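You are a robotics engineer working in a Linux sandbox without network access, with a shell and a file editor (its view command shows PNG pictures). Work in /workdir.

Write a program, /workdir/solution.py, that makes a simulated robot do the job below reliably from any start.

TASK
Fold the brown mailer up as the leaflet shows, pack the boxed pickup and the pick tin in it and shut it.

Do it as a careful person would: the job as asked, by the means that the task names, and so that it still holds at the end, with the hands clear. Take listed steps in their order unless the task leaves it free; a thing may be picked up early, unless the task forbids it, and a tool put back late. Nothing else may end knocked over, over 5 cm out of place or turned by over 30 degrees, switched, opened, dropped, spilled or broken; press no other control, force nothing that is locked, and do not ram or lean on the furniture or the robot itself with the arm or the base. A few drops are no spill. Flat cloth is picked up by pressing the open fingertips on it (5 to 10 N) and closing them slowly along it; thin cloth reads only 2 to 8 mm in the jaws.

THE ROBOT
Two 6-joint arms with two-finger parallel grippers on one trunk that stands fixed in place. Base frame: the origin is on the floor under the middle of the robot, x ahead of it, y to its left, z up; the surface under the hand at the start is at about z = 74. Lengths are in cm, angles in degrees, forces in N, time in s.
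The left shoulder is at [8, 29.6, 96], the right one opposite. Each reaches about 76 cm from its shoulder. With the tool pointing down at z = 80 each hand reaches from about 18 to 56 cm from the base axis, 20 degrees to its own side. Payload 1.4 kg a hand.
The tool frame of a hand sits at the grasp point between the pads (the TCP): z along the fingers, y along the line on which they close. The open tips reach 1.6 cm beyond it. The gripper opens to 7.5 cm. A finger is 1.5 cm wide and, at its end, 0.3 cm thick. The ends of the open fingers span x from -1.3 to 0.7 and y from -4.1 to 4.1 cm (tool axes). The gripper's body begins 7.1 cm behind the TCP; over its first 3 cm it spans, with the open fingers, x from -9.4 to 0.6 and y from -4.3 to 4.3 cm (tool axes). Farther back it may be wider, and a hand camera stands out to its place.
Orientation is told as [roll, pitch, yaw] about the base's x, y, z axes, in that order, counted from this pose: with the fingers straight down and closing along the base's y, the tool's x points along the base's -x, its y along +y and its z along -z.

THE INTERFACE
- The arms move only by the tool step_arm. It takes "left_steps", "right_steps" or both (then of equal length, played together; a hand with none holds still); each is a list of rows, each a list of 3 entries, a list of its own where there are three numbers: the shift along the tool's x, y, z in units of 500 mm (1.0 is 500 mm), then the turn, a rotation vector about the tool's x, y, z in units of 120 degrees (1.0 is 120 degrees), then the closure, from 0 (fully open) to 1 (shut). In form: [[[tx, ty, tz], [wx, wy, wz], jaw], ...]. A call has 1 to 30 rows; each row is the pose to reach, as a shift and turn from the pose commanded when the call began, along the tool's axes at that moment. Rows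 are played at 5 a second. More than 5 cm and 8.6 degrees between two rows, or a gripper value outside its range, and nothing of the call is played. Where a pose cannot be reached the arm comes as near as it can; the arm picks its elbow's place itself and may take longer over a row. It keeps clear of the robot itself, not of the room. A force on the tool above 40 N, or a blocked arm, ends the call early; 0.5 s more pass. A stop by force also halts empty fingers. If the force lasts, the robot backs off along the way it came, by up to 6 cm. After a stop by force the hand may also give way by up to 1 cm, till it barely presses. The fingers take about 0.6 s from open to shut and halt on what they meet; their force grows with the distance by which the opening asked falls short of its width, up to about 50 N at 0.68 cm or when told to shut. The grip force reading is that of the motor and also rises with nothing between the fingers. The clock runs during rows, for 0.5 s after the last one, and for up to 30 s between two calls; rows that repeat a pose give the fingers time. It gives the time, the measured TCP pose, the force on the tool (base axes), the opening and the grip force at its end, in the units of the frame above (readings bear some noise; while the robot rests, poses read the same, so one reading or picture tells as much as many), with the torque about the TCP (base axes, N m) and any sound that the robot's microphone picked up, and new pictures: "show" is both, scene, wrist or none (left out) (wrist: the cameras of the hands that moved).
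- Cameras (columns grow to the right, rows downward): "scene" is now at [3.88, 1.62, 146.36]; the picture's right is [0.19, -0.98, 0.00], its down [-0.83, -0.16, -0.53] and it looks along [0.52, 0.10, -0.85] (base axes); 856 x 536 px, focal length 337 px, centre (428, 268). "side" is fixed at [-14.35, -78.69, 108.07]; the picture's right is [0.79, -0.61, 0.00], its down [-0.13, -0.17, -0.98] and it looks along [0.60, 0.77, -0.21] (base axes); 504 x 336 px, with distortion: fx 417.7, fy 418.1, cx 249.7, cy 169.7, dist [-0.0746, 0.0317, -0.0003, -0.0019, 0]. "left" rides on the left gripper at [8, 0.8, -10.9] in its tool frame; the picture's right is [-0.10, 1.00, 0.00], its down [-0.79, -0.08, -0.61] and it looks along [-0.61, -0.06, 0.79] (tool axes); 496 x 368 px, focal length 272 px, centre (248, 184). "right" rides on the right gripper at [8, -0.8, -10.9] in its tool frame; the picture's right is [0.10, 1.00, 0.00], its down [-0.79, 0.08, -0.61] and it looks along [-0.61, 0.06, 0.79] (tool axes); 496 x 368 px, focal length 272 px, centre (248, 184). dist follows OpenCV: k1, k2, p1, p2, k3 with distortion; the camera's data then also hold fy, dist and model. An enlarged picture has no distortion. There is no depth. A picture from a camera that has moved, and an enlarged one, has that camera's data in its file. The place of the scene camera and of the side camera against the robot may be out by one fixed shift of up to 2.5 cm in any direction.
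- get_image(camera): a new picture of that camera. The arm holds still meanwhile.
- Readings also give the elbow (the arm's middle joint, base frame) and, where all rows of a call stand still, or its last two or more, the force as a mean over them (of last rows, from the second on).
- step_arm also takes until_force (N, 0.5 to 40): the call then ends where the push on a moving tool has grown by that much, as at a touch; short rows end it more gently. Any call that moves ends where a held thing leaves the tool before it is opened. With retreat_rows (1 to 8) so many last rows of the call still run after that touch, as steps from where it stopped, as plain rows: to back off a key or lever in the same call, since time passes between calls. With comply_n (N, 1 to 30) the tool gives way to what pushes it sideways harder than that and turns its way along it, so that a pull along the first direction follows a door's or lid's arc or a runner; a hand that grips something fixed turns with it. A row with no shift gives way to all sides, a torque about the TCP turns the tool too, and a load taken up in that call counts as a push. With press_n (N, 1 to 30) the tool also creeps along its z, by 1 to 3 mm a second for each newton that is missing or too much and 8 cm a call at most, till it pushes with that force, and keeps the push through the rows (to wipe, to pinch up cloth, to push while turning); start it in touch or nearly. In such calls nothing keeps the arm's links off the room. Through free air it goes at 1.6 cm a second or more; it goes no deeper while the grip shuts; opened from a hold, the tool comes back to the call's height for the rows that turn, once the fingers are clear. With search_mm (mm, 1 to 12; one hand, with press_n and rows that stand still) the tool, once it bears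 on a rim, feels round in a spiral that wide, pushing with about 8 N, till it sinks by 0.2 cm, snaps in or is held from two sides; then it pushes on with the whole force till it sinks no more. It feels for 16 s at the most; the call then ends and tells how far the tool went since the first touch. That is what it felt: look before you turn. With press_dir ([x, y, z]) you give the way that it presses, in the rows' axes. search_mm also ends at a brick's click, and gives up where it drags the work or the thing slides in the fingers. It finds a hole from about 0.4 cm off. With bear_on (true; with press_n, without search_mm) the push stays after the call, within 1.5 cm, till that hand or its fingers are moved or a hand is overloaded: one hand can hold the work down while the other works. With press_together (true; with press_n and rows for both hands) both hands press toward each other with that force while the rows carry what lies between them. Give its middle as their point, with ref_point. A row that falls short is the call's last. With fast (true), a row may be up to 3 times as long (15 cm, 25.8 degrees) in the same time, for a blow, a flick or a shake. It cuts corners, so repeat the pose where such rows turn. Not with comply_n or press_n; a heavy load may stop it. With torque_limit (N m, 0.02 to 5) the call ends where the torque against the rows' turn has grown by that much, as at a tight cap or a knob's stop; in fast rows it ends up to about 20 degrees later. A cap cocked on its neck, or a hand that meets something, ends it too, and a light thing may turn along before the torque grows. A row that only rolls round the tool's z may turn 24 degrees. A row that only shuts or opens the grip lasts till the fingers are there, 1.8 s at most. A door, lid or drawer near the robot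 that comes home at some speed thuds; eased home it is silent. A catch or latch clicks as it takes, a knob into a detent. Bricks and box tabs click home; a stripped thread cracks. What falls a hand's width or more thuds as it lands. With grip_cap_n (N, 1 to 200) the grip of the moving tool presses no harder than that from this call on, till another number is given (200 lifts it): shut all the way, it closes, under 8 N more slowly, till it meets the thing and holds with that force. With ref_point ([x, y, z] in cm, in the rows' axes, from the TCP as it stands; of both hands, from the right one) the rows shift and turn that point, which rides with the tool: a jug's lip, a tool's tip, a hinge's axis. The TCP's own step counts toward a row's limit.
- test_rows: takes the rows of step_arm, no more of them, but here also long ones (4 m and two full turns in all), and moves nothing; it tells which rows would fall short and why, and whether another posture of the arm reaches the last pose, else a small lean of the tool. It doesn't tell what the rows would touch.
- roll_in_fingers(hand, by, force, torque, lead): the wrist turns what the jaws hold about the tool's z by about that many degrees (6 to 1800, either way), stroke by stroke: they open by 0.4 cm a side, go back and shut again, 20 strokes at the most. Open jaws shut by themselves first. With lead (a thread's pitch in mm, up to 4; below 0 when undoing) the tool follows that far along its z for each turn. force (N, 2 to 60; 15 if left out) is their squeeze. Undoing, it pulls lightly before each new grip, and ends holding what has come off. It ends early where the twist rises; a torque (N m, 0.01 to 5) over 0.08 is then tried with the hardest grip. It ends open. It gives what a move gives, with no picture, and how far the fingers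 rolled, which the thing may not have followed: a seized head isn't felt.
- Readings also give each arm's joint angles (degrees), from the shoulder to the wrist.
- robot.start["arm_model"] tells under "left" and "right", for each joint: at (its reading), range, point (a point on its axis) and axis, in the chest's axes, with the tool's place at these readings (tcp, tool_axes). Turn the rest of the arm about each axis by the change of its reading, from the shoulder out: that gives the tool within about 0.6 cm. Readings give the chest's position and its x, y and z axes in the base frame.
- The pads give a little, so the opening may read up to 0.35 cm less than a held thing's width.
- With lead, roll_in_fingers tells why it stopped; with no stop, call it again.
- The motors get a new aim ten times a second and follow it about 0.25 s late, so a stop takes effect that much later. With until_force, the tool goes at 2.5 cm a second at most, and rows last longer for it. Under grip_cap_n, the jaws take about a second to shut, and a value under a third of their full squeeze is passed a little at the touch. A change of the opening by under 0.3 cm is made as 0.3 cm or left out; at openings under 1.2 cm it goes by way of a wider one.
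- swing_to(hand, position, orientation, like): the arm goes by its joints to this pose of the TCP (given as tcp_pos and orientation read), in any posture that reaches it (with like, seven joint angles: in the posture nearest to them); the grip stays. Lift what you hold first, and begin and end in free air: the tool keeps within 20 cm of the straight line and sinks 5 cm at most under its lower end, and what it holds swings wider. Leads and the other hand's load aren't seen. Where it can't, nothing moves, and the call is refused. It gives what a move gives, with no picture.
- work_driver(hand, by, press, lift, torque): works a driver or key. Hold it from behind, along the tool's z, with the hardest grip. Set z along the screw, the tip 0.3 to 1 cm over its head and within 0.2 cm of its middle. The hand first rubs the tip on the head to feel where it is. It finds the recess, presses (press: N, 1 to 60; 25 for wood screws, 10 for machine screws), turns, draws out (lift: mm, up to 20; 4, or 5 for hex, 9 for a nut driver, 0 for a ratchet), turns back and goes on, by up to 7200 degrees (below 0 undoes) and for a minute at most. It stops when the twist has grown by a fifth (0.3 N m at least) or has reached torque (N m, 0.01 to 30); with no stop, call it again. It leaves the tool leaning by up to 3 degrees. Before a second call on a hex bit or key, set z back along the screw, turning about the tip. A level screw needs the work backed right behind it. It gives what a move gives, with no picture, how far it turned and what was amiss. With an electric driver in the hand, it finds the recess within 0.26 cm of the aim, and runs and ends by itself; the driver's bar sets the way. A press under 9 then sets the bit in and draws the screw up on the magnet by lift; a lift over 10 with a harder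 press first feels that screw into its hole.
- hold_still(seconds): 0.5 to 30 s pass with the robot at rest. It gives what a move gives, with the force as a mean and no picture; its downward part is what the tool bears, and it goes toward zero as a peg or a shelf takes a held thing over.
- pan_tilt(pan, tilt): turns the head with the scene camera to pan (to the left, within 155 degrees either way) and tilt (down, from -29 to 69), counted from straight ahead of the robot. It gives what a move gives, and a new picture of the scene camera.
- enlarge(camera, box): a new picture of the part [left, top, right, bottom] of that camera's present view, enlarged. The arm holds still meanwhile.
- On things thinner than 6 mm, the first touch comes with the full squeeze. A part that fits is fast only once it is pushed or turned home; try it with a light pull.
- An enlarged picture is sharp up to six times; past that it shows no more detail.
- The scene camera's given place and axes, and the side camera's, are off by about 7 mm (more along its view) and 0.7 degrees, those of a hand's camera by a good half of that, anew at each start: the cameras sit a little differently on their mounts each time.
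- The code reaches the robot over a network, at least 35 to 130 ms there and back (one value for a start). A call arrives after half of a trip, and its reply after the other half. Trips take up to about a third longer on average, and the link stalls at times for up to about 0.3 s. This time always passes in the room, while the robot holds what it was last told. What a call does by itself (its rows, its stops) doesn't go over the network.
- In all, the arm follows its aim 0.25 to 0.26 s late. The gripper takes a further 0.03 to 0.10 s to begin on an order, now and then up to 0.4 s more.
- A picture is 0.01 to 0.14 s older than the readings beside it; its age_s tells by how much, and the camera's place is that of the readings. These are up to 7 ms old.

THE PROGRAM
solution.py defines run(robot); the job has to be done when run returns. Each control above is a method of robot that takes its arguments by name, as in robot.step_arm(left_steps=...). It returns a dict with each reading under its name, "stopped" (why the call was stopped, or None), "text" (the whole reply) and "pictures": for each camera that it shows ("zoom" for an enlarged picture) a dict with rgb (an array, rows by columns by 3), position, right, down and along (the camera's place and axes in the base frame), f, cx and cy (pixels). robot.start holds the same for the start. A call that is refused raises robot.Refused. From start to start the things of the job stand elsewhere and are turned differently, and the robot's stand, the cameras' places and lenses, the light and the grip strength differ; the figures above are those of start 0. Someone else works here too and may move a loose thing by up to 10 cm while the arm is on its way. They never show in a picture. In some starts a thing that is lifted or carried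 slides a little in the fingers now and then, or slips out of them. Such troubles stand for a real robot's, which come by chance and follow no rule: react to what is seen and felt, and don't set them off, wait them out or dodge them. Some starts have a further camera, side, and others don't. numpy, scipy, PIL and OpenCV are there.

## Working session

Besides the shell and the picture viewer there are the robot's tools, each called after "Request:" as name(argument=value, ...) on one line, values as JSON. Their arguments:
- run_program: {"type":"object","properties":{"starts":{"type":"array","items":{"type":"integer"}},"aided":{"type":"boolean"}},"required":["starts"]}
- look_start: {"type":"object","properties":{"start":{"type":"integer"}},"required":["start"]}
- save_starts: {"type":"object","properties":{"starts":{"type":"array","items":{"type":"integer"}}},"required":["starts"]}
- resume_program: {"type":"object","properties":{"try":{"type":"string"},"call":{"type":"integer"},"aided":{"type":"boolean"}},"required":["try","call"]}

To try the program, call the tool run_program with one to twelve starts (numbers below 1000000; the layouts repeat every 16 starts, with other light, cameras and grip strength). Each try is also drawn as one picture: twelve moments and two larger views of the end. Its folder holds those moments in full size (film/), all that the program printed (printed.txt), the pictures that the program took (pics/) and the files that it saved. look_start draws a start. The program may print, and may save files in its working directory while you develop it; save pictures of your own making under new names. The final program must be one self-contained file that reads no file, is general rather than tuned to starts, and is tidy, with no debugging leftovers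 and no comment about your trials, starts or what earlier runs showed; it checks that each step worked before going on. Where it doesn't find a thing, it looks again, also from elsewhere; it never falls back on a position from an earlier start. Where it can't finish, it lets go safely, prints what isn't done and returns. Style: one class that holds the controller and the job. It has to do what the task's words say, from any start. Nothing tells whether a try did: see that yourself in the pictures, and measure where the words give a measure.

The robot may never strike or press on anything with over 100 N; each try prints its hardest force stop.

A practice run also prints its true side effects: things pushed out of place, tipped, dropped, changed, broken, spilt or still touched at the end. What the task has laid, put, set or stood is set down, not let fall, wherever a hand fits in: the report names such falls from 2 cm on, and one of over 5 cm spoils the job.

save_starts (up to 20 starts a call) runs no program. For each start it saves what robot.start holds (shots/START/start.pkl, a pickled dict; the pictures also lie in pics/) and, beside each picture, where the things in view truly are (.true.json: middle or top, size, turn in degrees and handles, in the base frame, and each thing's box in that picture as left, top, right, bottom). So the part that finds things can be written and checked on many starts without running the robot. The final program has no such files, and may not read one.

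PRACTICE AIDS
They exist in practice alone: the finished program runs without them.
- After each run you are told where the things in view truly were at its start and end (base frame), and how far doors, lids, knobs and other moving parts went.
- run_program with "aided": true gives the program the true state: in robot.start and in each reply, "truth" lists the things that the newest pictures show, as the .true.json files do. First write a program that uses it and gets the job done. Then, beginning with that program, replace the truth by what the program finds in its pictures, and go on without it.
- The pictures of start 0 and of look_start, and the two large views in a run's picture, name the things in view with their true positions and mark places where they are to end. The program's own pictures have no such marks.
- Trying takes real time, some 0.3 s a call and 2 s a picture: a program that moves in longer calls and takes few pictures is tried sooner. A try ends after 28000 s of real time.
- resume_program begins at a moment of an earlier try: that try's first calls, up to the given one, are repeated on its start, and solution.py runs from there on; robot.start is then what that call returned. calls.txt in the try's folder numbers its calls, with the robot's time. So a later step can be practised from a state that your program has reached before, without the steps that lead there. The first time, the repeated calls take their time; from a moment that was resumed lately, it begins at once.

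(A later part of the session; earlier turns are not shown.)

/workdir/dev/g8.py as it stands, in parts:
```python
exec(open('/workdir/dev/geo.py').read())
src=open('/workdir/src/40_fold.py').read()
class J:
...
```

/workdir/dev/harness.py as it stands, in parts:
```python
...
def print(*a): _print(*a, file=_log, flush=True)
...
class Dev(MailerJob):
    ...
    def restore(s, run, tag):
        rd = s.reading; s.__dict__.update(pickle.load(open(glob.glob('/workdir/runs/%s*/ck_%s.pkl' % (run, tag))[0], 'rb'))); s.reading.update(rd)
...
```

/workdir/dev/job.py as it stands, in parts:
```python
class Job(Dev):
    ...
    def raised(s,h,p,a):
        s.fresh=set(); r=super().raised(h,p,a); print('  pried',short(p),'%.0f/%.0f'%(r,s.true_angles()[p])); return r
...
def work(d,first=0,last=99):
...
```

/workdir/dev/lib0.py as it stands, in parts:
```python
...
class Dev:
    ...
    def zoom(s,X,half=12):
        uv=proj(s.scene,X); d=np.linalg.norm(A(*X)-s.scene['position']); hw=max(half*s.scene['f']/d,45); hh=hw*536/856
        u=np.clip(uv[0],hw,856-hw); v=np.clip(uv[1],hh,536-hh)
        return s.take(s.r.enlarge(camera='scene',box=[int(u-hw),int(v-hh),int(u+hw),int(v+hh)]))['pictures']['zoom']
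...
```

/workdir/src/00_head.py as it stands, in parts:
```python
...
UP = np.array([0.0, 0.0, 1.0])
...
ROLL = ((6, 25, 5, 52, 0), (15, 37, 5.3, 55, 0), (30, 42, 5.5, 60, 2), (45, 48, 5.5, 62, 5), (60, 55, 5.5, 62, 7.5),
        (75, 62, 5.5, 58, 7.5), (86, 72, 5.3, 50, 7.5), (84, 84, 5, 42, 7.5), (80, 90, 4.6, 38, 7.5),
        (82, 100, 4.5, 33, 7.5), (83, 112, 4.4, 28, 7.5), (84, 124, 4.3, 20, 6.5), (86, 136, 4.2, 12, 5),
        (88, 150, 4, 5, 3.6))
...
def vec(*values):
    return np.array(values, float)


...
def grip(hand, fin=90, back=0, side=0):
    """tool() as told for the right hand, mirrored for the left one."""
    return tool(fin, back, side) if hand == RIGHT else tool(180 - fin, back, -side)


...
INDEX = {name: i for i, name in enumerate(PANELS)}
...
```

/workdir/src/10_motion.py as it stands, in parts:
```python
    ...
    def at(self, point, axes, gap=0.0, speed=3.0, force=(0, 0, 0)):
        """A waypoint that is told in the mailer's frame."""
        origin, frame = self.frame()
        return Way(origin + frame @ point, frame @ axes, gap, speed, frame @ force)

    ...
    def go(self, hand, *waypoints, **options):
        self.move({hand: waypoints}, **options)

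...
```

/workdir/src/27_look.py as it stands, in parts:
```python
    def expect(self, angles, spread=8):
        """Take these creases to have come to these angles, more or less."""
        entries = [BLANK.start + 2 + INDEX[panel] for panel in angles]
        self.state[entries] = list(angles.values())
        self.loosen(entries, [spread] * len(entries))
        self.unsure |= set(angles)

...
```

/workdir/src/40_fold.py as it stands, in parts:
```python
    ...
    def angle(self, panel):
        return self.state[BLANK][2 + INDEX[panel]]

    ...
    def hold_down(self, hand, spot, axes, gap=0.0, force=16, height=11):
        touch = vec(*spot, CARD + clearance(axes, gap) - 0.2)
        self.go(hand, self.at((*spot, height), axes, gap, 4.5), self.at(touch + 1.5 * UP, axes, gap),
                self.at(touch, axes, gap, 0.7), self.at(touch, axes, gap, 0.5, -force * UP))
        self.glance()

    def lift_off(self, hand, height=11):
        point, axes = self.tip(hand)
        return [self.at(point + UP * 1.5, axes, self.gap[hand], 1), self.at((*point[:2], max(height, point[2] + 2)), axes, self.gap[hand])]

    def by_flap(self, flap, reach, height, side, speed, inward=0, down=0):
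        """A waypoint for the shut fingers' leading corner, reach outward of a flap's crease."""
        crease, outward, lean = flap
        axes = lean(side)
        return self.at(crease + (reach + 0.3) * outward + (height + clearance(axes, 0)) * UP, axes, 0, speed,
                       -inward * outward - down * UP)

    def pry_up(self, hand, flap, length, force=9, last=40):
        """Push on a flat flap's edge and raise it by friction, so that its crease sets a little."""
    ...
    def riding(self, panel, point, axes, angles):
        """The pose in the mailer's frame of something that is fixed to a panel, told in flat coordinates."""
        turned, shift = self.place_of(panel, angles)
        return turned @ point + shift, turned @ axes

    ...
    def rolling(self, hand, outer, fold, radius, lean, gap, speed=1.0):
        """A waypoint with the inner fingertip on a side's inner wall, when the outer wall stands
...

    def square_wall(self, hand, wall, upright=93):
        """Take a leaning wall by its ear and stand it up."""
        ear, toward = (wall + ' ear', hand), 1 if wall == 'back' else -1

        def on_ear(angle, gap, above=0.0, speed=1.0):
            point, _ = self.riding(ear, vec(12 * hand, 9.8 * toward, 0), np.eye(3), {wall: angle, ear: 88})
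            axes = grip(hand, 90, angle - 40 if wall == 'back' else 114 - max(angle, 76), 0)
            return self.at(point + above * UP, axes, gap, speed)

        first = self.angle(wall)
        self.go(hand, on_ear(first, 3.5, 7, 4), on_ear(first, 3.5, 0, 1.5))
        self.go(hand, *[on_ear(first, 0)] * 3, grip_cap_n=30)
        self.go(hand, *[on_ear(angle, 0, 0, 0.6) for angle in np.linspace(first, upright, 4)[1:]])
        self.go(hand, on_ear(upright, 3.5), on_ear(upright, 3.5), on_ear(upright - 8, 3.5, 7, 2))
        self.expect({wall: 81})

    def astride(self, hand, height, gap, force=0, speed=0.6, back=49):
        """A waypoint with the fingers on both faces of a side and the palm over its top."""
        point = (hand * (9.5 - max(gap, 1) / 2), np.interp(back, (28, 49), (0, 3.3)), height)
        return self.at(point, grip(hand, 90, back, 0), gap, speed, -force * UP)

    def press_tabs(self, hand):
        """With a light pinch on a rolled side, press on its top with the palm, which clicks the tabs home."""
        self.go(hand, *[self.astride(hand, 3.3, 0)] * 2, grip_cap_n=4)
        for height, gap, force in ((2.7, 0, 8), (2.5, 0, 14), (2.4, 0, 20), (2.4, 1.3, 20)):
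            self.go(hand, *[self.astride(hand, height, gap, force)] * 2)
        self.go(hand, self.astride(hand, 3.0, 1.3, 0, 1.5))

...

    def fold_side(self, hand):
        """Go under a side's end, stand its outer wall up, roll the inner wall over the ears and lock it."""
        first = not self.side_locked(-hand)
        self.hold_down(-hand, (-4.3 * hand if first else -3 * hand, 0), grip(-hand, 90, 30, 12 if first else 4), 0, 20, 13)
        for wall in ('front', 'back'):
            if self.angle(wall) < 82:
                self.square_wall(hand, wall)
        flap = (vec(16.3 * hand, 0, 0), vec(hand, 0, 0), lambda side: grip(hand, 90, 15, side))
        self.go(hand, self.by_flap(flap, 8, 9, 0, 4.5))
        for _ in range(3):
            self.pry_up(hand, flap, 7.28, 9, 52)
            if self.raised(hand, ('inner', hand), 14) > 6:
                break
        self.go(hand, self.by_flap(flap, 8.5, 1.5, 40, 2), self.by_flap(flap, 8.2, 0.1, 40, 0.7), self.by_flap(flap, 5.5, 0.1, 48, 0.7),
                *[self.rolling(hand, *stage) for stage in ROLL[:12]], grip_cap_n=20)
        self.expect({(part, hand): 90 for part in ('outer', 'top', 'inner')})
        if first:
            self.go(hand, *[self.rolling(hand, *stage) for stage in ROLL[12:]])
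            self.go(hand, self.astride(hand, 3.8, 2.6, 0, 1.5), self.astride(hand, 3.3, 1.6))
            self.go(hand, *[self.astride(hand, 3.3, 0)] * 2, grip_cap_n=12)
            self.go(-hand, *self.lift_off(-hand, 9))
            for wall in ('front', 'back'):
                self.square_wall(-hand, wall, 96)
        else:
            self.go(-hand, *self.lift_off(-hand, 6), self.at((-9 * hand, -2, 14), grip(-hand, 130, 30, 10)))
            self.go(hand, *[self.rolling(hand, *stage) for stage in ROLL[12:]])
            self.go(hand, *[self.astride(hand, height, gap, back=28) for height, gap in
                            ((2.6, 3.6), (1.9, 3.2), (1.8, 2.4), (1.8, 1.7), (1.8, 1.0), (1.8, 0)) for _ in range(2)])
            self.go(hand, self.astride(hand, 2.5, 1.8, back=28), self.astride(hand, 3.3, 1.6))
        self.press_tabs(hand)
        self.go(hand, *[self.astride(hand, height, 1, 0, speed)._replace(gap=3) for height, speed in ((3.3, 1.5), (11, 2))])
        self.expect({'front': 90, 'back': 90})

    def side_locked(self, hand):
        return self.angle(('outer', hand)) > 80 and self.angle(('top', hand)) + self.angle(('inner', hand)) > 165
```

```bash
cd /workdir; cat src/50_pack.py src/60_close.py
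```

```text
    # ------------------------------------------------------------------ packing

    def locate(self, hand):
        """Where a hand's item lies: by the scene camera, or else by the cameras of the hands."""
        self.stand_back()
        place = self.find_item(hand, self.scene_view())
        for spot in ((30, 40), (45, 35), (30, 15), (42, 5)):
            if place is None:
                self.go(hand, Way(vec(spot[0], -spot[1] * hand, TABLE + 26), SQUARE @ grip(hand, 90, 20, 0), OPEN, 4.5))
                place = self.find_item(hand, self.wrist_view(hand))
        if place is None:
            raise Unfinished(f'the {ITEM[hand].name} was not found')
        return place

    def on_item(self, hand, place):
        """The waypoint at which the open fingers stand round an item."""
        item = ITEM[hand]
        middle = vec(*place[:2], TABLE + item.grip_height)
        radial = atan2(*(middle - shoulder(hand))[1::-1])
        headings = place[2] + vec(0, 180) if item.length else radial + vec(0, 40, -40, 80, -80)
        options = [tool(fin, back) for back in (33, 20, 45) for fin in sorted(headings, key=lambda fin: abs(wrap(fin - radial)))]
        axes = easiest(hand, [middle, middle + 8 * UP], options)
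        return Way(middle + item.nearer * unit(axes[:, 0] * (1, 1, 0)), axes, OPEN, 1.5)

    def pick_up(self, hand, place):
        """Take an item, with a look from just above it; returns the waypoint of the grip."""
        for _ in range(4):
            way = self.on_item(hand, place)
            self.go(hand, way._replace(point=way.point + UP - 8 * way.axes[:, 2], speed=4.5))
            place, before = self.find_item(hand, self.wrist_view(hand)), place
            if place is None:
                raise Upset('the item is gone')
            if np.linalg.norm(place[:2] - before[:2]) < 2.5:
                break
        way = self.on_item(hand, place)
        self.go(hand, way._replace(point=way.point + UP - 4 * way.axes[:, 2], speed=3), way)
        self.go(hand, *[way._replace(gap=0)] * 3, grip_cap_n=15)
        if abs(self.width(hand) - ITEM[hand].width + 0.1) > 0.5:
            raise Upset('the grip missed')
        self.carrying = True
        return way._replace(gap=0)

    def set_down(self, hand, way):
        self.go(hand, way._replace(point=way.point + 1.7 * UP, speed=1.5), way._replace(speed=0.5))
        self.carrying = False
        way = way._replace(gap=self.width(hand) + 0.8)
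        self.go(hand, way, way, way, way._replace(point=way.point + 3.5 * UP, speed=1.5))

    def clear_table(self, near, far):
        """Set the items aside where the blank or the hands would meet them."""
        for hand in NAME:
            work = [vec(*place[:2], 0) + SQUARE @ (x, y, 0) for place in (near, far) for x in (-33, 33) for y in (-20, 32)]
            away = distance_to(filled([cells_of(np.vstack([work, self.corners()]))]))

            def clear():
                return sample(away, cells_of(self.locate(hand)[:2])[None, None]) > ITEM[hand].length / 2 + 3

            reach = np.linalg.norm((MAP - shoulder(hand))[..., :2], axis=2)
            costs = np.linalg.norm(MAP[..., :2] - (42, near[1] - 40 * hand), axis=2) + 10 * sum(np.maximum(lack, 0) for lack in (
                ITEM[hand].length / 2 + 5 - away, 6 - self.support, 9 - self.clearing, reach - 50, 32 - MAP[..., 0]))
            self.achieve(f'the {ITEM[hand].name} is in the way', clear, self.set_aside, hand, MAP.reshape(-1, 3)[costs.argmin()])

    def set_aside(self, hand, spot):
        held = self.pick_up(hand, self.locate(hand))
        aside = held._replace(point=vec(*spot[:2], held.point[2]), axes=tool(-20 * hand, atan2(-held.axes[2, 0], -held.axes[2, 2])))
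        self.go(hand, held._replace(point=held.point + 1.7 * UP), aside._replace(point=aside.point + 1.7 * UP, speed=3))
        self.set_down(hand, aside)

    def packed(self, hand):
        origin, frame = self.frame()
        view = self.mailer_view()
        pixels = patches(self.colours(view)[hand])[:1]
        if not pixels:
            return False
        x, y, _ = (unproject(view, pixels[0].mean(0), ITEM[hand].height) - origin) @ frame
        return abs(x) < 7 and abs(y) < 4

    def pack(self, hand):
        """Carry an item low to the mailer's side, lift it in there, clear of the lid, and set it down."""
        item = ITEM[hand]
        held = self.pick_up(hand, self.locate(hand))
        axes, (x, y), height = grip(hand, 90, atan2(-held.axes[2, 0], -held.axes[2, 2]), 0), item.berth, item.grip_height + CARD
        self.go(hand, held._replace(point=held.point + 1.7 * UP), self.at((20 * hand, -2, height + 1.5), axes),
                self.at((20 * hand, -2, height + 8.7), axes))
        self.glance()
        self.go(hand, self.at((x, -2, height + 8.7), axes), self.at((x, y, height + 8.2), axes))
        self.set_down(hand, self.at((x, y, height), axes))
        self.go(hand, self.at((x, y - 2, 12), axes, self.gap[hand], 2))

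    # ------------------------------------------------------------------ shutting

    def on_lid(self, point, axes, gap=0.0, speed=3.0, force=(0, 0, 0), lid=None):
        """A waypoint that rides with the lid, told as if the lid stood upright."""
        tipped = turn([self.angle('back') - 90 + (self.angle('lid') if lid is None else lid), 0, 0])
        return self.at(HINGE + tipped @ (point - HINGE), tipped @ axes, gap, speed, tipped @ force)

    def by_lid_side(self, hand, aside, gap, speed=2.0, force=(0, 0, 0)):
        """A waypoint with the fingers on both faces of the upright lid and its flat wing."""
        return self.on_lid(vec(hand * aside, 5.64, 10.3), grip(hand, 180, 65, 0), gap, speed, force, 0)

    def behind_tuck(self, hand, angle, radius=5.2, push=0.0, speed=1.0):
        along, onward = vec(0, -sin(angle), cos(angle)), vec(0, -cos(angle), -sin(angle))
        axes = grip(hand, 180, 52, np.interp(angle, (70, 170), (-3, -32)))
        return self.on_lid(vec(-2.5 * hand, 5.64, 18.04) + radius * along - 0.5 * onward, axes, 0, speed, push * onward, 0)

    def behind_wing(self, hand, angle, radius=4.6, push=0.0, speed=1.0):
        along, onward = vec(hand * cos(angle), -sin(angle), 0), vec(-hand * sin(angle), -cos(angle), 0)
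        axes = grip(hand, 90, np.interp(angle, (20, 75, 150), (11, 28, 50)), 62)
        return self.on_lid(vec(8.2 * hand, 5.64, 12.1) + radius * along - 0.6 * onward, axes, 0, speed, push * onward, 0)

    def by_front_wall(self, hand, height, gap, speed=2.0, ahead=0.0, force=0.0):
        return self.at((3.5 * hand, -5.64 + ahead, height), grip(hand, 180, 30, 0), gap, speed, -force * UP)

    def over_corner(self, hand, lid, along, gap, lean, force=1.5, speed=1.0):
        """A waypoint with the far fingertip on the lid, along from its hinge, and the near one before the tuck."""
        outward = vec(0, cos(lid), sin(lid))
        far = HINGE + (hand, 0, 0) + along * vec(0, -sin(lid), cos(lid)) + 0.3 * outward
        return self.at(far - gap / 2 * vec(0, cos(lean), -sin(lean)), grip(hand, 180, 35, lean), gap, speed, -force * UP)

    def squeezing(self, hand, lid, lean, tuck=118, radius=3.5):
        """over_corner() with the near fingertip folding the tuck, so that the two pushes balance."""
        slope = 90 - lid - lean
        return self.over_corner(hand, lid, 11 - radius * sin(tuck - slope) / sin(slope), radius * sin(tuck) / sin(slope) + 0.4, lean, 5)

    def fold_tuck(self, hand):
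        """Fold the tuck flap, but not so far that it loses its spring: that is what keeps the lid shut."""
        self.go(-hand, self.by_lid_side(-hand, 18, 4, 4.5), self.by_lid_side(-hand, 7.1, 4))
        self.go(-hand, *[self.by_lid_side(-hand, 7.1, 0)] * 2, grip_cap_n=40)
        behind = self.behind_tuck(hand, -18, speed=2)
        self.go(hand, behind._replace(point=behind.point + (-3, -11 * hand, 3), speed=4.5),
                behind._replace(point=behind.point + 3 * UP), behind)
        for angle in range(10, 131, 15):
            push = np.interp(angle, (10, 50, 100), (4, 5, 4))
            self.move({hand: [self.behind_tuck(hand, angle, push=push)],
                       -hand: [self.by_lid_side(-hand, 7.1, 0, force=vec(0, 0.7 * push * cos(angle), 0))]})
        self.wait(8)
        back = [self.behind_tuck(hand, angle) for angle in (110, 90, 70, 55)]
        self.move({hand: back + [back[-1]._replace(point=back[-1].point + (0, -10 * hand, 3), speed=3)],
                   -hand: [self.by_lid_side(-hand, 7.1, 0)]})
        self.go(-hand, *[self.by_lid_side(-hand, 7.1, 3)] * 3, self.by_lid_side(-hand, 18, 3))
        self.expect({'tuck': 76})

    def fold_wing(self, hand):
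        self.go(-hand, self.by_front_wall(-hand, 12, 3, 4.5, -3), self.by_front_wall(-hand, 8.3, 3), self.by_front_wall(-hand, 4.8, 3))
        self.go(-hand, *[self.by_front_wall(-hand, 4.8, 0)] * 2, grip_cap_n=25)
        self.go(-hand, self.by_front_wall(-hand, 4.8, 0, force=6))
        outside = self.behind_wing(hand, -22, 8, speed=3)
        self.go(hand, outside._replace(point=outside.point + (0, -3 * hand, 3), speed=4.5), outside, self.behind_wing(hand, -22),
                *[self.behind_wing(hand, angle, push=1 + angle / 60) for angle in range(5, 171, 15)])
        self.wait(10)
        back = [self.behind_wing(hand, angle) for angle in (150, 130, 110, 90, 70)]
        self.go(hand, *back, back[-1]._replace(point=back[-1].point + (0, -8 * hand, 3), speed=3))
        self.go(-hand, *[self.by_front_wall(-hand, 4.8, 3)] * 3, self.by_front_wall(-hand, 8.3, 3), self.by_front_wall(-hand, 12, 3, 3, -3))
        self.expect({('wing', hand): 95})

    def shut_lid(self, hand):
        """Lower the lid with the tuck flap squeezed in, so that it enters behind the front wall; then press it home."""
        above = self.over_corner(hand, -4, 14.5, 5.4, 0, 0, 3)
        self.go(hand, above._replace(point=above.point + (-2, -14 * hand, 0), speed=4.5), above, grip_cap_n=20)
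        self.go(hand, self.over_corner(hand, -4, 12, 5.4, 0, 2), self.over_corner(hand, -4, 11, 5.4, 0, 3),
                self.over_corner(hand, -3, 10, 5, 0, 4),
                *[self.squeezing(hand, lid, np.interp(lid, (0, 35, 62), (0, 3, -22)), 118, 4.1)
                  for lid in (2, 8, 16, 24, 35, 42, 48, 54, 58, 62)],
                *[self.over_corner(hand, lid, 6.2, gap, lean, force) for lid, gap, lean, force in
                  ((64, 5.5, -4, 4), (66, OPEN, 0, 4), (78, OPEN, 0, 4), (88, OPEN, 0, 5), (90, OPEN, 0, 10))])
        self.wait(10)
        self.go(hand, self.over_corner(hand, 80, 6.2, OPEN, 0, 0))
        self.go(hand, *self.lift_off(hand, 20))
        self.expect({'lid': 90, 'tuck': 90})
```

```bash
cd /workdir; cat dev/geo.py | head -70; cat runs/073_start13/log.txt | head -40; python3 -c "
from PIL import Image
im=Image.open('start0/pics/000_right.png'); print(im.size)
im.crop((100,130,400,368)).resize((1200,952),Image.LANCZOS).save('/tmp/a.png')"
```

```text
exec(open('/workdir/src/00_head.py').read())
from scipy.spatial import cKDTree
np.set_printoptions(precision=1, suppress=True, linewidth=170)
def short(n): return n if isinstance(n, str) else 'RL'[n[1] < 0] + ''.join(w[0] for w in n[0].split())
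def hand_points(hand, gap):
    """tool-frame points (from the TIP) with radii and part names"""
    P=[]
    for h in np.arange(0,8.8,.5):
        lo=np.interp(h,(0,1,3,5,6.5,8.7),(-.5,-1.4,-3.5,-6.5,-10,-9.4)); t=np.interp(h,(0,7.5),(.3,2.3))
        for x in np.linspace(lo,.7,int((.7-lo)/.6)+2):
            for s in (1,-1):
                for y in (gap/2,min(gap/2+t,4.3)): P.append((x-.1,s*y,-h,0,0 if h<1.6 else 1))
    for h in (8.7,9.7,10.7,11.7):
        for x in np.linspace(-9.4,.6,11):
            for y in np.linspace(-4.3,4.3,9): P.append((x,y,-h,0,2))
    for h in np.arange(13,19,1.5): P.append((-4.34,0,-h,3.6,3))
    for s in np.linspace(0,1,6): P.append((-1+9*s,-.8*hand*s,-15+2.5*s,.6,4))
    P.append((8,-.8*hand,-12.5,2.1,4))
    return np.array(P)
PART=['tip','finger','body','wrist','camera','arm']
def world(hand, place, point, axes, gap):
    o,F=vec(place[0],place[1],TABLE),turn([0,0,place[2]]); tip=o+F@point; A=F@axes
    H=hand_points(hand,gap); pts=tip+H[:,:3]@A.T; q,slack=joints_of(hand,tip-A@TIP,A)
    d=vec(cos(q[0]),sin(q[0]),0); L=lambda a:d*sin(a)+UP*cos(a)
    e=shoulder(hand)+2*d+UPPER_ARM*L(q[1]); w=e+FOREARM*L(q[2]); w2=w+WRIST_LINK*L(q[3])
    arm=np.vstack([np.linspace(e,w,9),np.linspace(w,w2,3),[w2+k*L(q[3]-90) for k in (3,6)]])
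    return np.vstack([pts,arm]),np.r_[H[:,3],[3.6]*14],np.r_[H[:,4],[5]*14].astype(int),q,slack
def blank_of(place, angles):
    b=np.r_[place,np.zeros(len(PANELS)-1)]
    for n,a in angles.items(): b[2+INDEX[n]]=a
    return b
def place_of(panel, angles):
    t,s=shape_of(blank_of((0,0,0),angles)); return t[INDEX[panel]],s[INDEX[panel]]-TABLE*UP
def riding(panel,point,axes,angles):
    t,s=place_of(panel,angles); return t@point+s,t@axes
def panel_dist(i,shape,pts):
    l=(pts-shape[1][i])@shape[0][i]; c=OUTLINE[i][:,:2]; a=np.roll(c,-1,0)-c
    rel=l[:,None,:2]-c; cr=a[:,0]*rel[...,1]-a[:,1]*rel[...,0]; ins=(cr>0).all(1)|(cr<0).all(1)
    t=np.clip((rel*a).sum(2)/(a*a).sum(1),0,1); dd=np.linalg.norm(rel-t[...,None]*a,axis=2).min(1)
    return np.hypot(np.where(ins,0,dd),l[:,2])-.15
def check(place, angles, hands, skip=(), lim=1.5):
    """hands: {hand:(point,axes,gap)}; returns list of (clearance, what) under lim"""
    out=[]; shape=shape_of(blank_of(place,angles)); W={h:world(h,place,*v) for h,v in hands.items()}
    for h,(p,r,part,q,slack) in W.items():
        n='RL'[h<0]
        out.append((slack/5,n+':ik%s'%q.round().astype(int)))
        m=part>1; d=p[m,2]-TABLE-r[m]; out.append((d.min()-.5,n+':table/'+PART[part[m][d.argmin()]]))
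        e=np.maximum(np.c_[p[:,0]-16,np.abs(p[:,1])-39,p[:,2]-90],0); d=np.linalg.norm(e,axis=1)-r; out.append((d.min(),n+':deck/'+PART[part[d.argmin()]]))
        for i,name in enumerate(PANELS):
            if (h,name) in skip: m=part>1
            else: m=part>=0
            if abs(shape[0][i][2,2]-1)<1e-3 and shape[1][i][2]<TABLE+.2: continue
            d=panel_dist(i,shape,p[m])-r[m]; out.append((d.min(),n+':'+short(name)+'/'+PART[part[m][d.argmin()]]))
    if len(W)==2:
        a,b=W[RIGHT],W[LEFT]; d=np.linalg.norm(a[0][:,None]-b[0],axis=2)-a[1][:,None]-b[1]; i,j=np.unravel_index(d.argmin(),d.shape)
        out.append((d.min()-1,'hands:'+PART[a[2][i]]+'/'+PART[b[2][j]]))
    return sorted(o for o in out if o[0]<lim)
def show(o): return ' '.join('%s=%.1f'%(w,c) for c,w in o)
def best(place, cases, hand, options, other=None, skip=(), top=4, gap=0):
    """cases: [(point, angles)]; options: (fin,back,side) list"""
    out=[]
    for o in options:
        worst=[]
        for p,a in cases:
            hs={hand:(np.array(p,float),grip(hand,*o),gap)}
            if other: hs[-hand]=other
            r=[x for x in check(place,a,hs,skip,9) if not x[1].startswith('RL'[hand>0]+':')]
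            worst.append(r[0])
            if r[0][0]<-1.5: break
        out.append((min(worst),o))
sq 206
2.8 10 25 0
   209 pull:1545 L [-9.   0.1  2.9] F [-1.  0.  1.] w 0.22 front=78 back=80 Lfe=91 Lbe=91 off -0.4 -0.4 0 
   211 pull:1546 L [-9.1 -0.2  1.8] F [ 1. -1. 11.] w 0.29 front=81 back=90 Lfe=91 Lbe=90 off -0.2 -0.2 -1 
   213 pull:1547 L [-9.1 -0.2  0.7] F [-3. -4. 15.] w 0.29 front=90 back=92 Lfe=90 Lbe=90 off -0.2 -0.3 0 
2.8 20 25 0
   218 pull:1545 L [-9.  -0.   2.9] F [ 0. -0.  3.] w 0.19 front=78 back=81 Lfe=88 Lbe=88  
   220 pull:1546 L [-7.8  0.1  2.3] F [ 4. -6. 21.] w 0.19 front=82 back=83 Lfe=105 Lbe=105  
   222 pull:1547 L [-7.2  0.2  1.4] F [ 3. -8. 25.] w 0.29 front=87 back=88 Lfe=118 Lbe=120 off -0.4 0.5 3 
3.6 10 25 0
   227 pull:1545 L [-9.  -0.   3.7] F [-0. -0.  0.] w 0.06 front=78 back=81 Lfe=89 Lbe=85  
   229 pull:1546 L [-9.1 -0.2  2.9] F [-2. -7. 31.] w 0.06 front=80 back=81 Lfe=92 Lbe=86  
  STOP 230 pull:1547 stopped in row 3 (left hand): the force on the tool passed its limit a
   231 pull:1547 L [-8.7  0.2  3.4] F [-0. -3. 16.] w 0.06 front=80 back=81 Lfe=94 Lbe=88  
(496, 368)
```

View /tmp/a.png

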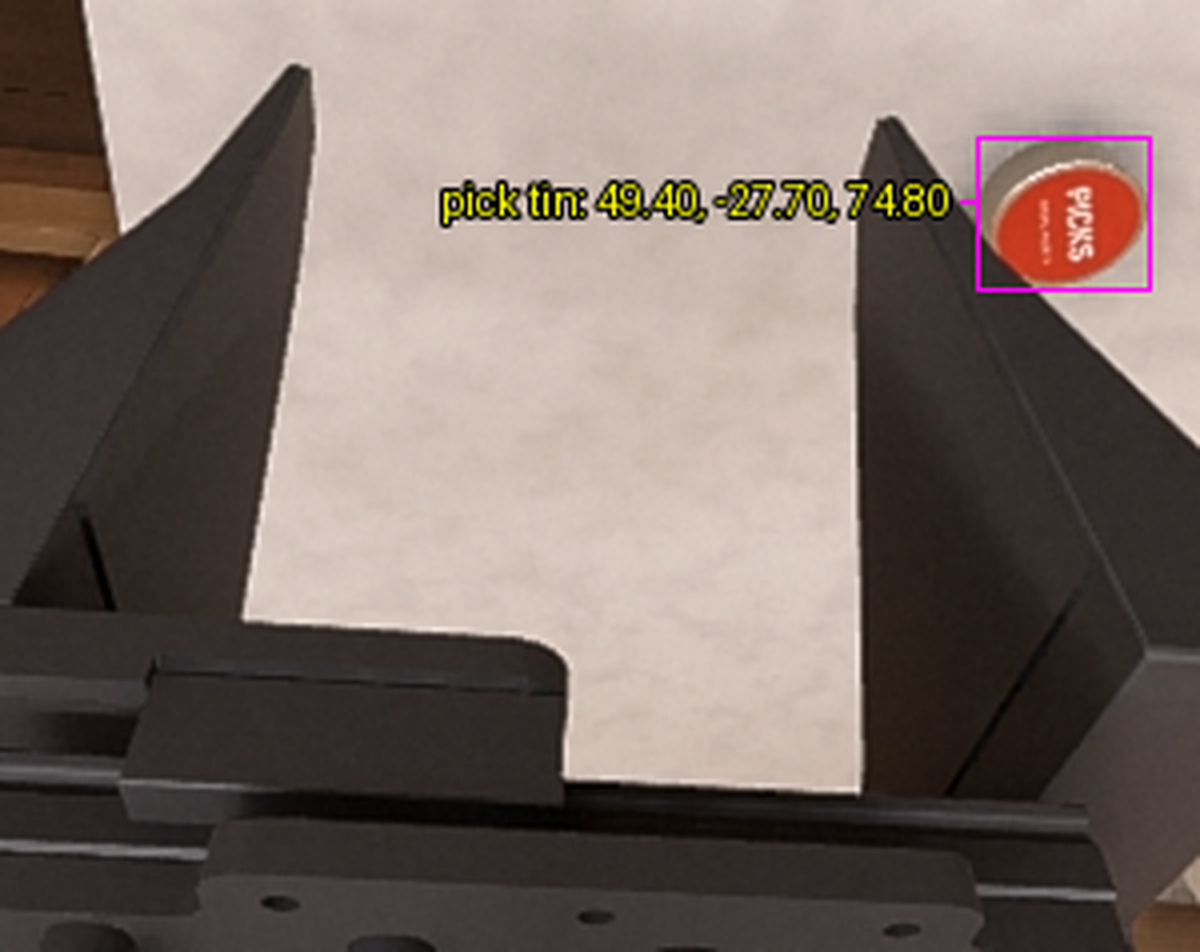

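```bash
cd /workdir
cat dev/sub.py; python3 - <<'E'
import re
s=open('src/40_fold.py').read()
a=s.index("    def square_wall"); b=s.index("    def astride")
s=s[:a]+'''    def on_ear(self, hand, wall, angle, gap, above=0.0, speed=1.0):
        ear, toward = (wall + ' ear', hand), 1 if wall == 'back' else -1
        point, _ = self.riding(ear, vec(12 * hand, 9.8 * toward, 0), np.eye(3), {wall: angle, ear: 88})
        return self.at(point + above * UP, grip(hand, 90, angle - 40 if wall == 'back' else 114 - max(angle, 76), 0), gap, speed)

    def square_wall(self, hand, wall, upright=93):
        """Take a leaning wall by its ear and stand it up; returns the waypoints that let go of it."""
        first = self.angle(wall)
        self.go(hand, self.on_ear(hand, wall, first, 3.5, 7, 4), self.on_ear(hand, wall, first, 3.5, 0, 1.5))
        self.go(hand, *[self.on_ear(hand, wall, first, 0)] * 3, grip_cap_n=30)
        self.go(hand, *[self.on_ear(hand, wall, angle, 0, 0, 0.6) for angle in np.linspace(first, upright, 4)[1:]])
        self.expect({wall: 81})
        return [self.on_ear(hand, wall, upright, 3.5)] * 2 + [self.on_ear(hand, wall, upright - 8, 3.5, 7, 2)]

    def round_ears(self, hand, height, gap, force=0, speed=1.5):
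        """A waypoint with both ears of a side between the jaws."""
        return self.at((9 * hand, 0.5, height), grip(hand, 90, 32, 0), gap, speed, -force * UP)

    def hold_walls(self, hand):
        """Stand both walls upright, and have the other hand keep them so by the two ears of its side."""
        self.go(hand, *self.square_wall(hand, 'front'))
        letting_go = self.square_wall(hand, 'back')
        self.go(-hand, *self.lift_off(-hand, 9), self.round_ears(-hand, 9, 4), self.round_ears(-hand, 1.2, 4))
        self.go(-hand, *[self.round_ears(-hand, 1.2, 0)] * 4, grip_cap_n=4)
        self.go(-hand, self.round_ears(-hand, 0.45, 0, 0, 0.4), self.round_ears(-hand, 0.45, 0, 14, 0.4))
        self.go(hand, *letting_go)
        letting_go = self.square_wall(hand, 'front', 96)
        self.go(-hand, *[self.round_ears(-hand, 0.45, 0, 14)] * 2, grip_cap_n=30)
        self.go(hand, *letting_go)
        self.expect({'front': 90, 'back': 90})

'''+s[b:]
a=s.index("    def fold_side"); b=s.index("    def side_locked")
s=s[:a]+'''    def fold_side(self, hand):
        """Go under a side's end, stand its outer wall up, roll the inner wall over the ears and lock it."""
        first = not self.side_locked(-hand)
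        self.hold_down(-hand, (-4.3 * hand if first else -3 * hand, 0), grip(-hand, 90, 30, 12 if first else 4), 0, 20, 13)
        flap = (vec(16.3 * hand, 0, 0), vec(hand, 0, 0), lambda side: grip(hand, 90, 15, side))
        self.go(hand, self.by_flap(flap, 8, 9, 0, 4.5))
        for _ in range(3):
            self.pry_up(hand, flap, 7.28, 9, 52)
            if self.raised(hand, ('inner', hand), 14) > 6:
                break
        if first:
            self.hold_walls(hand)
            self.go(hand, self.by_flap(flap, 8.5, 9, 20, 4.5))
        self.go(hand, self.by_flap(flap, 8.5, 1.5, 40, 2), self.by_flap(flap, 8.2, 0.1, 40, 0.7), self.by_flap(flap, 5.5, 0.1, 48, 0.7),
                *[self.rolling(hand, *stage) for stage in ROLL[:12]], grip_cap_n=20)
        self.expect({(part, hand): 90 for part in ('outer', 'top', 'inner')})
        if not first:
            self.go(-hand, *self.lift_off(-hand, 6), self.at((-9 * hand, -2, 14), grip(-hand, 130, 30, 10)))
        self.go(hand, *[self.rolling(hand, *stage) for stage in ROLL[12:]])
        self.go(hand, *[self.astride(hand, height, gap, back=28) for height, gap in
                        ((2.6, 3.6), (1.9, 3.2), (1.8, 2.4), (1.8, 1.7), (1.8, 1.0), (1.8, 0)) for _ in range(2)])
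        self.go(hand, self.astride(hand, 2.5, 1.8, back=28), self.astride(hand, 3.3, 1.6))
        self.press_tabs(hand)
        self.go(hand, *[self.astride(hand, height, 1, 0, speed)._replace(gap=3) for height, speed in ((3.3, 1.5), (11, 2))])
        if first:
            self.go(-hand, *[self.round_ears(-hand, 0.8, 3.5)] * 2, self.round_ears(-hand, 11, 3.5))
        self.expect({'front': 90, 'back': 90})

'''+s[b:]
open('src/40_fold.py','w').write(s)
E
cat > dev/r.py <<'E'
def run(robot):
    d=Job(robot); d.restore('073_start13','sq'); d.give_up=1
    d.state[56+INDEX['front']]=78; d.state[56+INDEX['back']]=81
    d.watch=[(n,1) for n in ('outer','top','inner')]+['front','back','lid',('front ear',-1),('back ear',-1)]; d.watching=('hold_walls','fold_side','press_tabs')
    work(d,6,6)
E
dev/mk r
```

```text
def sub(f,a,b):
    f=f if '/' in f else __import__('glob').glob('/workdir/src/'+f+'*')[0]
    s=open(f).read(); assert s.count(a)==1,(f,a,s.count(a)); open(f,'w').write(s.replace(a,b))
```

Request:
resume_program(try="073_start13", call=206, aided=true)

```text
start 13: the program ran to its end; ended at 502 s after 66 calls; force stops 0; side effects: none; picture: runs/079_start13/film.png
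truly, at the start (base frame, cm): brown mailer middle [35.2, -3.3, 74.1], turned -79.0 degrees; boxed pickup middle [46.8, 24.4, 75.3], turned -12.0 degrees; brown mailer inside top [35.6, -3.2, 74.3], turned -79.0 degrees; pick tin middle [36.5, -35.6, 74.8], turned 139.0 degrees; brown mailer left outer wall middle [32.9, 9.3, 74.1], turned to -0.0 degrees (shut 90.0, open 0.0); brown mailer left wall top middle [32.2, 13.0, 74.1], turned to 0.0 degrees (shut 90.0, open 0.0); brown mailer left front ear middle [24.3, 6.4, 74.1], turned to -0.0 degrees (shut 90.0, open 0.0); brown mailer left inner wall middle [31.5, 16.6, 74.1], turned to 0.0 degrees (shut 90.0, open 0.0); brown mailer left back ear middle [41.9, 9.6, 74.1], turned to 0.0 degrees (shut 90.0, open 0.0); brown mailer front wall middle [26.3, -5.0, 74.1], turned to 0.0 degrees (shut 90.0, open 0.0); brown mailer back wall middle [44.2, -1.6, 74.1], turned to -0.0 degrees (shut 90.0, open 0.0); brown mailer right wall top middle [38.3, -19.6, 74.1], turned to 0.0 degrees (shut 90.0, open 0.0); brown mailer right inner wall middle [38.9, -23.3, 74.1], turned to 0.0 degrees (shut 90.0, open 0.0); brown mailer right front ear middle [28.5, -16.3, 74.1], turned to -0.0 degrees (shut 90.0, open 0.0); brown mailer right outer wall middle [37.6, -15.9, 74.1], turned to -0.0 degrees (shut 90.0, open 0.0); brown mailer left lid wing middle [51.0, 10.6, 74.1], turned to 0.0 degrees (shut 90.0, open 0.0)
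truly, at the end (base frame, cm): brown mailer middle [39.2, -0.1, 74.1], turned -88.0 degrees; boxed pickup middle [41.4, 42.5, 75.3], turned 20.0 degrees; brown mailer inside top [39.6, 0.0, 74.3], turned -88.0 degrees; pick tin middle [41.5, -40.0, 74.8], turned 129.0 degrees; brown mailer right wall top middle [39.7, -13.7, 79.9], turned to 39.6 degrees (shut 90.0, open 0.0); brown mailer left lid wing middle [47.4, 11.1, 86.1], turned to -0.3 degrees (shut 90.0, open 0.0); brown mailer right inner wall middle [39.6, -10.5, 81.5], turned to 67.0 degrees (shut 90.0, open 0.0); brown mailer right lid wing middle [45.8, -7.9, 87.0], turned to 92.0 degrees (shut 90.0, open 0.0); brown mailer left inner wall middle [38.3, 20.2, 74.2], turned to 0.2 degrees (shut 90.0, open 0.0); brown mailer left wall top middle [38.5, 16.5, 74.2], turned to 0.5 degrees (shut 90.0, open 0.0); brown mailer right outer wall middle [39.7, -11.6, 76.9], turned to 51.3 degrees (shut 90.0, open 0.0); brown mailer right front ear middle [35.7, -9.2, 77.9], turned to 89.2 degrees (shut 90.0, open 0.0); brown mailer left front ear middle [34.9, 8.8, 77.9], turned to 89.3 degrees (shut 90.0, open 0.0); brown mailer right back ear middle [43.3, -9.2, 77.9], turned to 83.7 degrees (shut 90.0, open 0.0); brown mailer left back ear middle [42.6, 9.3, 77.9], turned to 84.8 degrees (shut 90.0, open 0.0); brown mailer left outer wall middle [38.6, 12.7, 74.1], turned to -0.0 degrees (shut 90.0, open 0.0)
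truly, parts that move: brown mailer left outer wall turns from 90 (shut) to 0 (open) degrees: -0 at the start, -0 to 1.6 on the way, -0 at the end; brown mailer left wall top turns from 90 (shut) to 0 (open) degrees: 0 at the start, 0 to 0.5 on the way, 0.5 at the end; brown mailer left front ear turns from 90 (shut) to 0 (open) degrees: -0 at the start, -0 to 90.6 on the way, 89.3 at the end; brown mailer left inner wall turns from 90 (shut) to 0 (open) degrees: 0 at the start, 0 to 0.2 on the way, 0.2 at the end; brown mailer left back ear turns from 90 (shut) to 0 (open) degrees: 0 at the start, 0 to 89.4 on the way, 84.8 at the end; brown mailer front wall turns from 90 (shut) to 0 (open) degrees: 0 at the start, 0 to 92.4 on the way, 78.3 at the end; brown mailer back wall turns from 90 (shut) to 0 (open) degrees: -0 at the start, -0 to 92.4 on the way, 81.8 at the end; brown mailer right wall top turns from 90 (shut) to 0 (open) degrees: 0 at the start, 0 to 70.3 on the way, 39.6 at the end
```

```bash
cd /workdir; dev/l
```

```text
== runs/079_start13
   210 fold_side:1132 R [24.6 -0.1  9.3] F [-0. -0.  2.] w 0.0 Ro=0 Rt=0 Ri=-0 front=78 back=80 lid=3 Lfe=91 Lbe=85  
  pried Ri 15/13
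   220 hold_walls:1030 R [ 9.1 -3.  11.4] F [-0.  2. -1.] w 3.52 Ro=0 Rt=1 Ri=13 front=78 back=80 lid=3 Lfe=91 Lbe=85  
   225 hold_walls:1032 L [-9.   0.4  1.3] F [ 0. -1.  2.] w 4.03 Ro=0 Rt=1 Ri=13 front=78 back=92 lid=-1 Lfe=91 Lbe=85 off -0.1 0.1 -2 
   227 hold_walls:1033 L [-9.1  0.5  1.3] F [ 1. -0. -0.] w 0.29 Ro=0 Rt=1 Ri=13 front=78 back=92 lid=-1 Lfe=88 Lbe=88 off -0.1 0.1 -2 
   229 hold_walls:1034 L [-9.1  0.4  0.4] F [-1. -2. 17.] w 0.32 Ro=0 Rt=1 Ri=13 front=79 back=92 lid=-1 Lfe=89 Lbe=88 off -0.1 0.1 -2 
   231 hold_walls:1035 R [ 9.1  3.1 11.4] F [-1. -1. -2.] w 3.52 Ro=0 Rt=1 Ri=13 front=79 back=92 lid=-1 Lfe=89 Lbe=88 off -0.1 0.1 -2 
   236 hold_walls:1037 L [-9.1  0.3  0.3] F [-1. -2. 16.] w 0.26 Ro=-0 Rt=1 Ri=13 front=92 back=92 lid=-1 Lfe=88 Lbe=88 off -0.0 0.2 -2 
   238 hold_walls:1038 R [ 9.1 -2.6 11.3] F [-0.  0. -3.] w 3.52 Ro=-0 Rt=1 Ri=13 front=92 back=92 lid=2 Lfe=88 Lbe=88 off -0.0 0.2 -2 
   240 fold_side:1139 R [25.3  0.1  9.3] F [-0. -2. -1.] w 0.0 Ro=-0 Rt=1 Ri=13 front=92 back=92 lid=2 Lfe=88 Lbe=88 off -0.0 0.2 -2 
   243 fold_side:1140 R [7.8 0.1 5.2] F [0. 1. 3.] w 6.62 Ro=89 Rt=62 Ri=46 front=91 back=91 lid=2 Lfe=89 Lbe=89 off -0.2 0.4 -1 
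   245 fold_side:1145 R [7.7 0.2 4.3] F [-0. -1.  2.] w 3.46 Ro=89 Rt=67 Ri=74 front=91 back=91 lid=2 Lfe=89 Lbe=89 off -0.2 0.4 -1 
   247 fold_side:1146 R [8.9 0.3 1.8] F [-3.  2.  1.] w 0.86 Ro=90 Rt=69 Ri=111 front=91 back=91 lid=2 Lfe=89 Lbe=89 off -0.2 0.4 -1 
   249 fold_side:1148 R [8.6 2.9 3. ] F [ 0. -1.  1.] w 1.47 Ro=90 Rt=64 Ri=109 front=91 back=91 lid=2 Lfe=89 Lbe=89 off -0.2 0.7 0 
   251 press_tabs:1048 R [8.9 3.  3. ] F [-1.  0.  0.] w 0.9 Ro=90 Rt=65 Ri=115 front=91 back=91 lid=2 Lfe=89 Lbe=89 off -0.2 0.7 0 
   253 press_tabs:1050 R [9.  3.  2.4] F [ 0. -2. 10.] w 0.9 Ro=90 Rt=65 Ri=115 front=91 back=91 lid=2 Lfe=89 Lbe=89 off -0.2 0.7 0 
   255 press_tabs:1050 R [9.  2.8 2.2] F [ 1. -4. 25.] w 0.93 Ro=90 Rt=68 Ri=112 front=91 back=91 lid=2 Lfe=89 Lbe=89 off -0.2 0.7 0 
   257 press_tabs:1050 R [9.4 2.3 1.6] F [ 1. -2. 26.] w 0.93 Ro=90 Rt=69 Ri=111 front=91 back=91 lid=2 Lfe=89 Lbe=89 off -0.2 0.7 0 
   259 press_tabs:1050 R [9.2 2.4 1.6] F [ 2. -3. 26.] w 1.34 Ro=90 Rt=70 Ri=105 front=91 back=91 lid=2 Lfe=89 Lbe=89 off -0.2 0.7 0 
   261 press_tabs:1051 R [8.7 3.1 2.7] F [ 0. -1.  0.] w 1.31 Ro=90 Rt=70 Ri=106 front=91 back=91 lid=2 Lfe=89 Lbe=89 off -0.2 0.7 0 
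   263 fold_side:1150 R [ 9.   3.3 10.9] F [-0.  0. -2.] w 3.01 Ro=62 Rt=42 Ri=71 front=91 back=91 lid=-10 Lfe=89 Lbe=89 off -0.2 0.7 0 
   265 fold_side:1152 L [-9.1  0.5 10.9] F [ 0.  0. -2.] w 3.49 Ro=53 Rt=41 Ri=69 front=78 back=82 lid=-8 Lfe=89 Lbe=85 off 0.1 0.7 0 
fold_sideR 270 (39.2 -0.1 -88)    front=78 back=76 lid=-1 Rw=13/92! Ro=53 Rt=35/40! Ri=72/67!
NOT DONE the right side is not locked
  upset the right side is not locked w 7.49 7.49
```

```bash
cd /workdir; cat dev/mont.py; ls runs/079_start13/pics | tr '\n' ' ' | cut -c1-1500; sed -n 1,3p runs/079_start13/calls.txt | cut -c1-200
```

```text
import sys,glob
from PIL import Image,ImageDraw
# mont.py run pattern [first last] cols width
run=sorted(glob.glob(f'/workdir/runs/*{sys.argv[1]}*'))[-1] if sys.argv[1]!='L' else sorted(glob.glob('/workdir/runs/*'),key=lambda s:int(s.split('/')[-1].split('_')[0]))[-1]
fs=sorted(f for f in glob.glob(f'{run}/pics/*.png') if any(k in f.split('/')[-1] for k in sys.argv[2].split(',')))
sl=sys.argv[3] if len(sys.argv)>3 else ':'
fs=eval(f'fs[{sl}]') if ':' in sl else [fs[int(i)] for i in sl.split(',')]
cols=int(sys.argv[4]) if len(sys.argv)>4 else 3; w=int(sys.argv[5]) if len(sys.argv)>5 else 520
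ims=[Image.open(f) for f in fs]; h=max(int(w*i.height/i.width) for i in ims)
W=Image.new('RGB',(cols*w,h*((len(fs)+cols-1)//cols)))
for i,(f,im) in enumerate(zip(fs,ims)):
    im=im.convert('RGB').resize((w,int(w*im.height/im.width)),Image.LANCZOS); ImageDraw.Draw(im).text((3,3),f.split('/')[-1][:-4],fill=(0,255,0)); W.paste(im,((i%cols)*w,(i//cols)*h))
W.save('/tmp/a.png'); print(run,len(fs))
250_zoom.json 250_zoom.png 252_zoom.json 252_zoom.png 256_right.json 256_right.png 257_zoom.json 257_zoom.png 263_zoom.json 263_zoom.png 268_zoom.json 268_zoom.png 270_zoom.json 270_zoom.png 273_zoom.json 273_zoom.png 275_zoom.json 275_zoom.png 280_zoom.json 280_zoom.png 282_zoom.json 282_zoom.png 284_zoom.json 284_zoom.png 288_zoom.json 288_zoom.png 290_zoom.json 290_zoom.png 292_zoom.json 292_zoom.png 294_zoom.json 294_zoom.png 296_zoom.json 296_zoom.png 298_zoom.json 298_zoom.png 300_zoom.json 300_zoom.png 302_zoom.json 302_zoom.png 304_zoom.json 304_zoom.png 306_zoom.json 306_zoom.png 308_zoom.json 308_zoom.png 310_zoom.json 310_zoom.png 313_zoom.json 313_zoom.png 314_right.json 314_right.png 315_left.json 315_left.png 316_zoom.json 316_zoom.png 
1 2.7 s step_arm
2 4.0 s pan_tilt
3 4.4 s enlarge
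```

```bash
cd /workdir; python3 dev/mont.py L zoom 0,10,12,13,14,19,20,21,22 3 500; python3 - <<'E'
import json,glob
for f in sorted(glob.glob('/workdir/runs/079_start13/pics/*zoom.json'))[:1]: print(open(f).read()[:300])
E
```

```text
/workdir/runs/079_start13 9
{"position": [3.33, 0.02, 145.8], "right": [0.0016, -1.0, 0.0], "down": [-0.8829, -0.0014, -0.4695], "along": [0.4695, 0.0007, -0.8829], "f": 1002.0, "cx": 425.6, "cy": 355.7, "age_s": 0.046}
```

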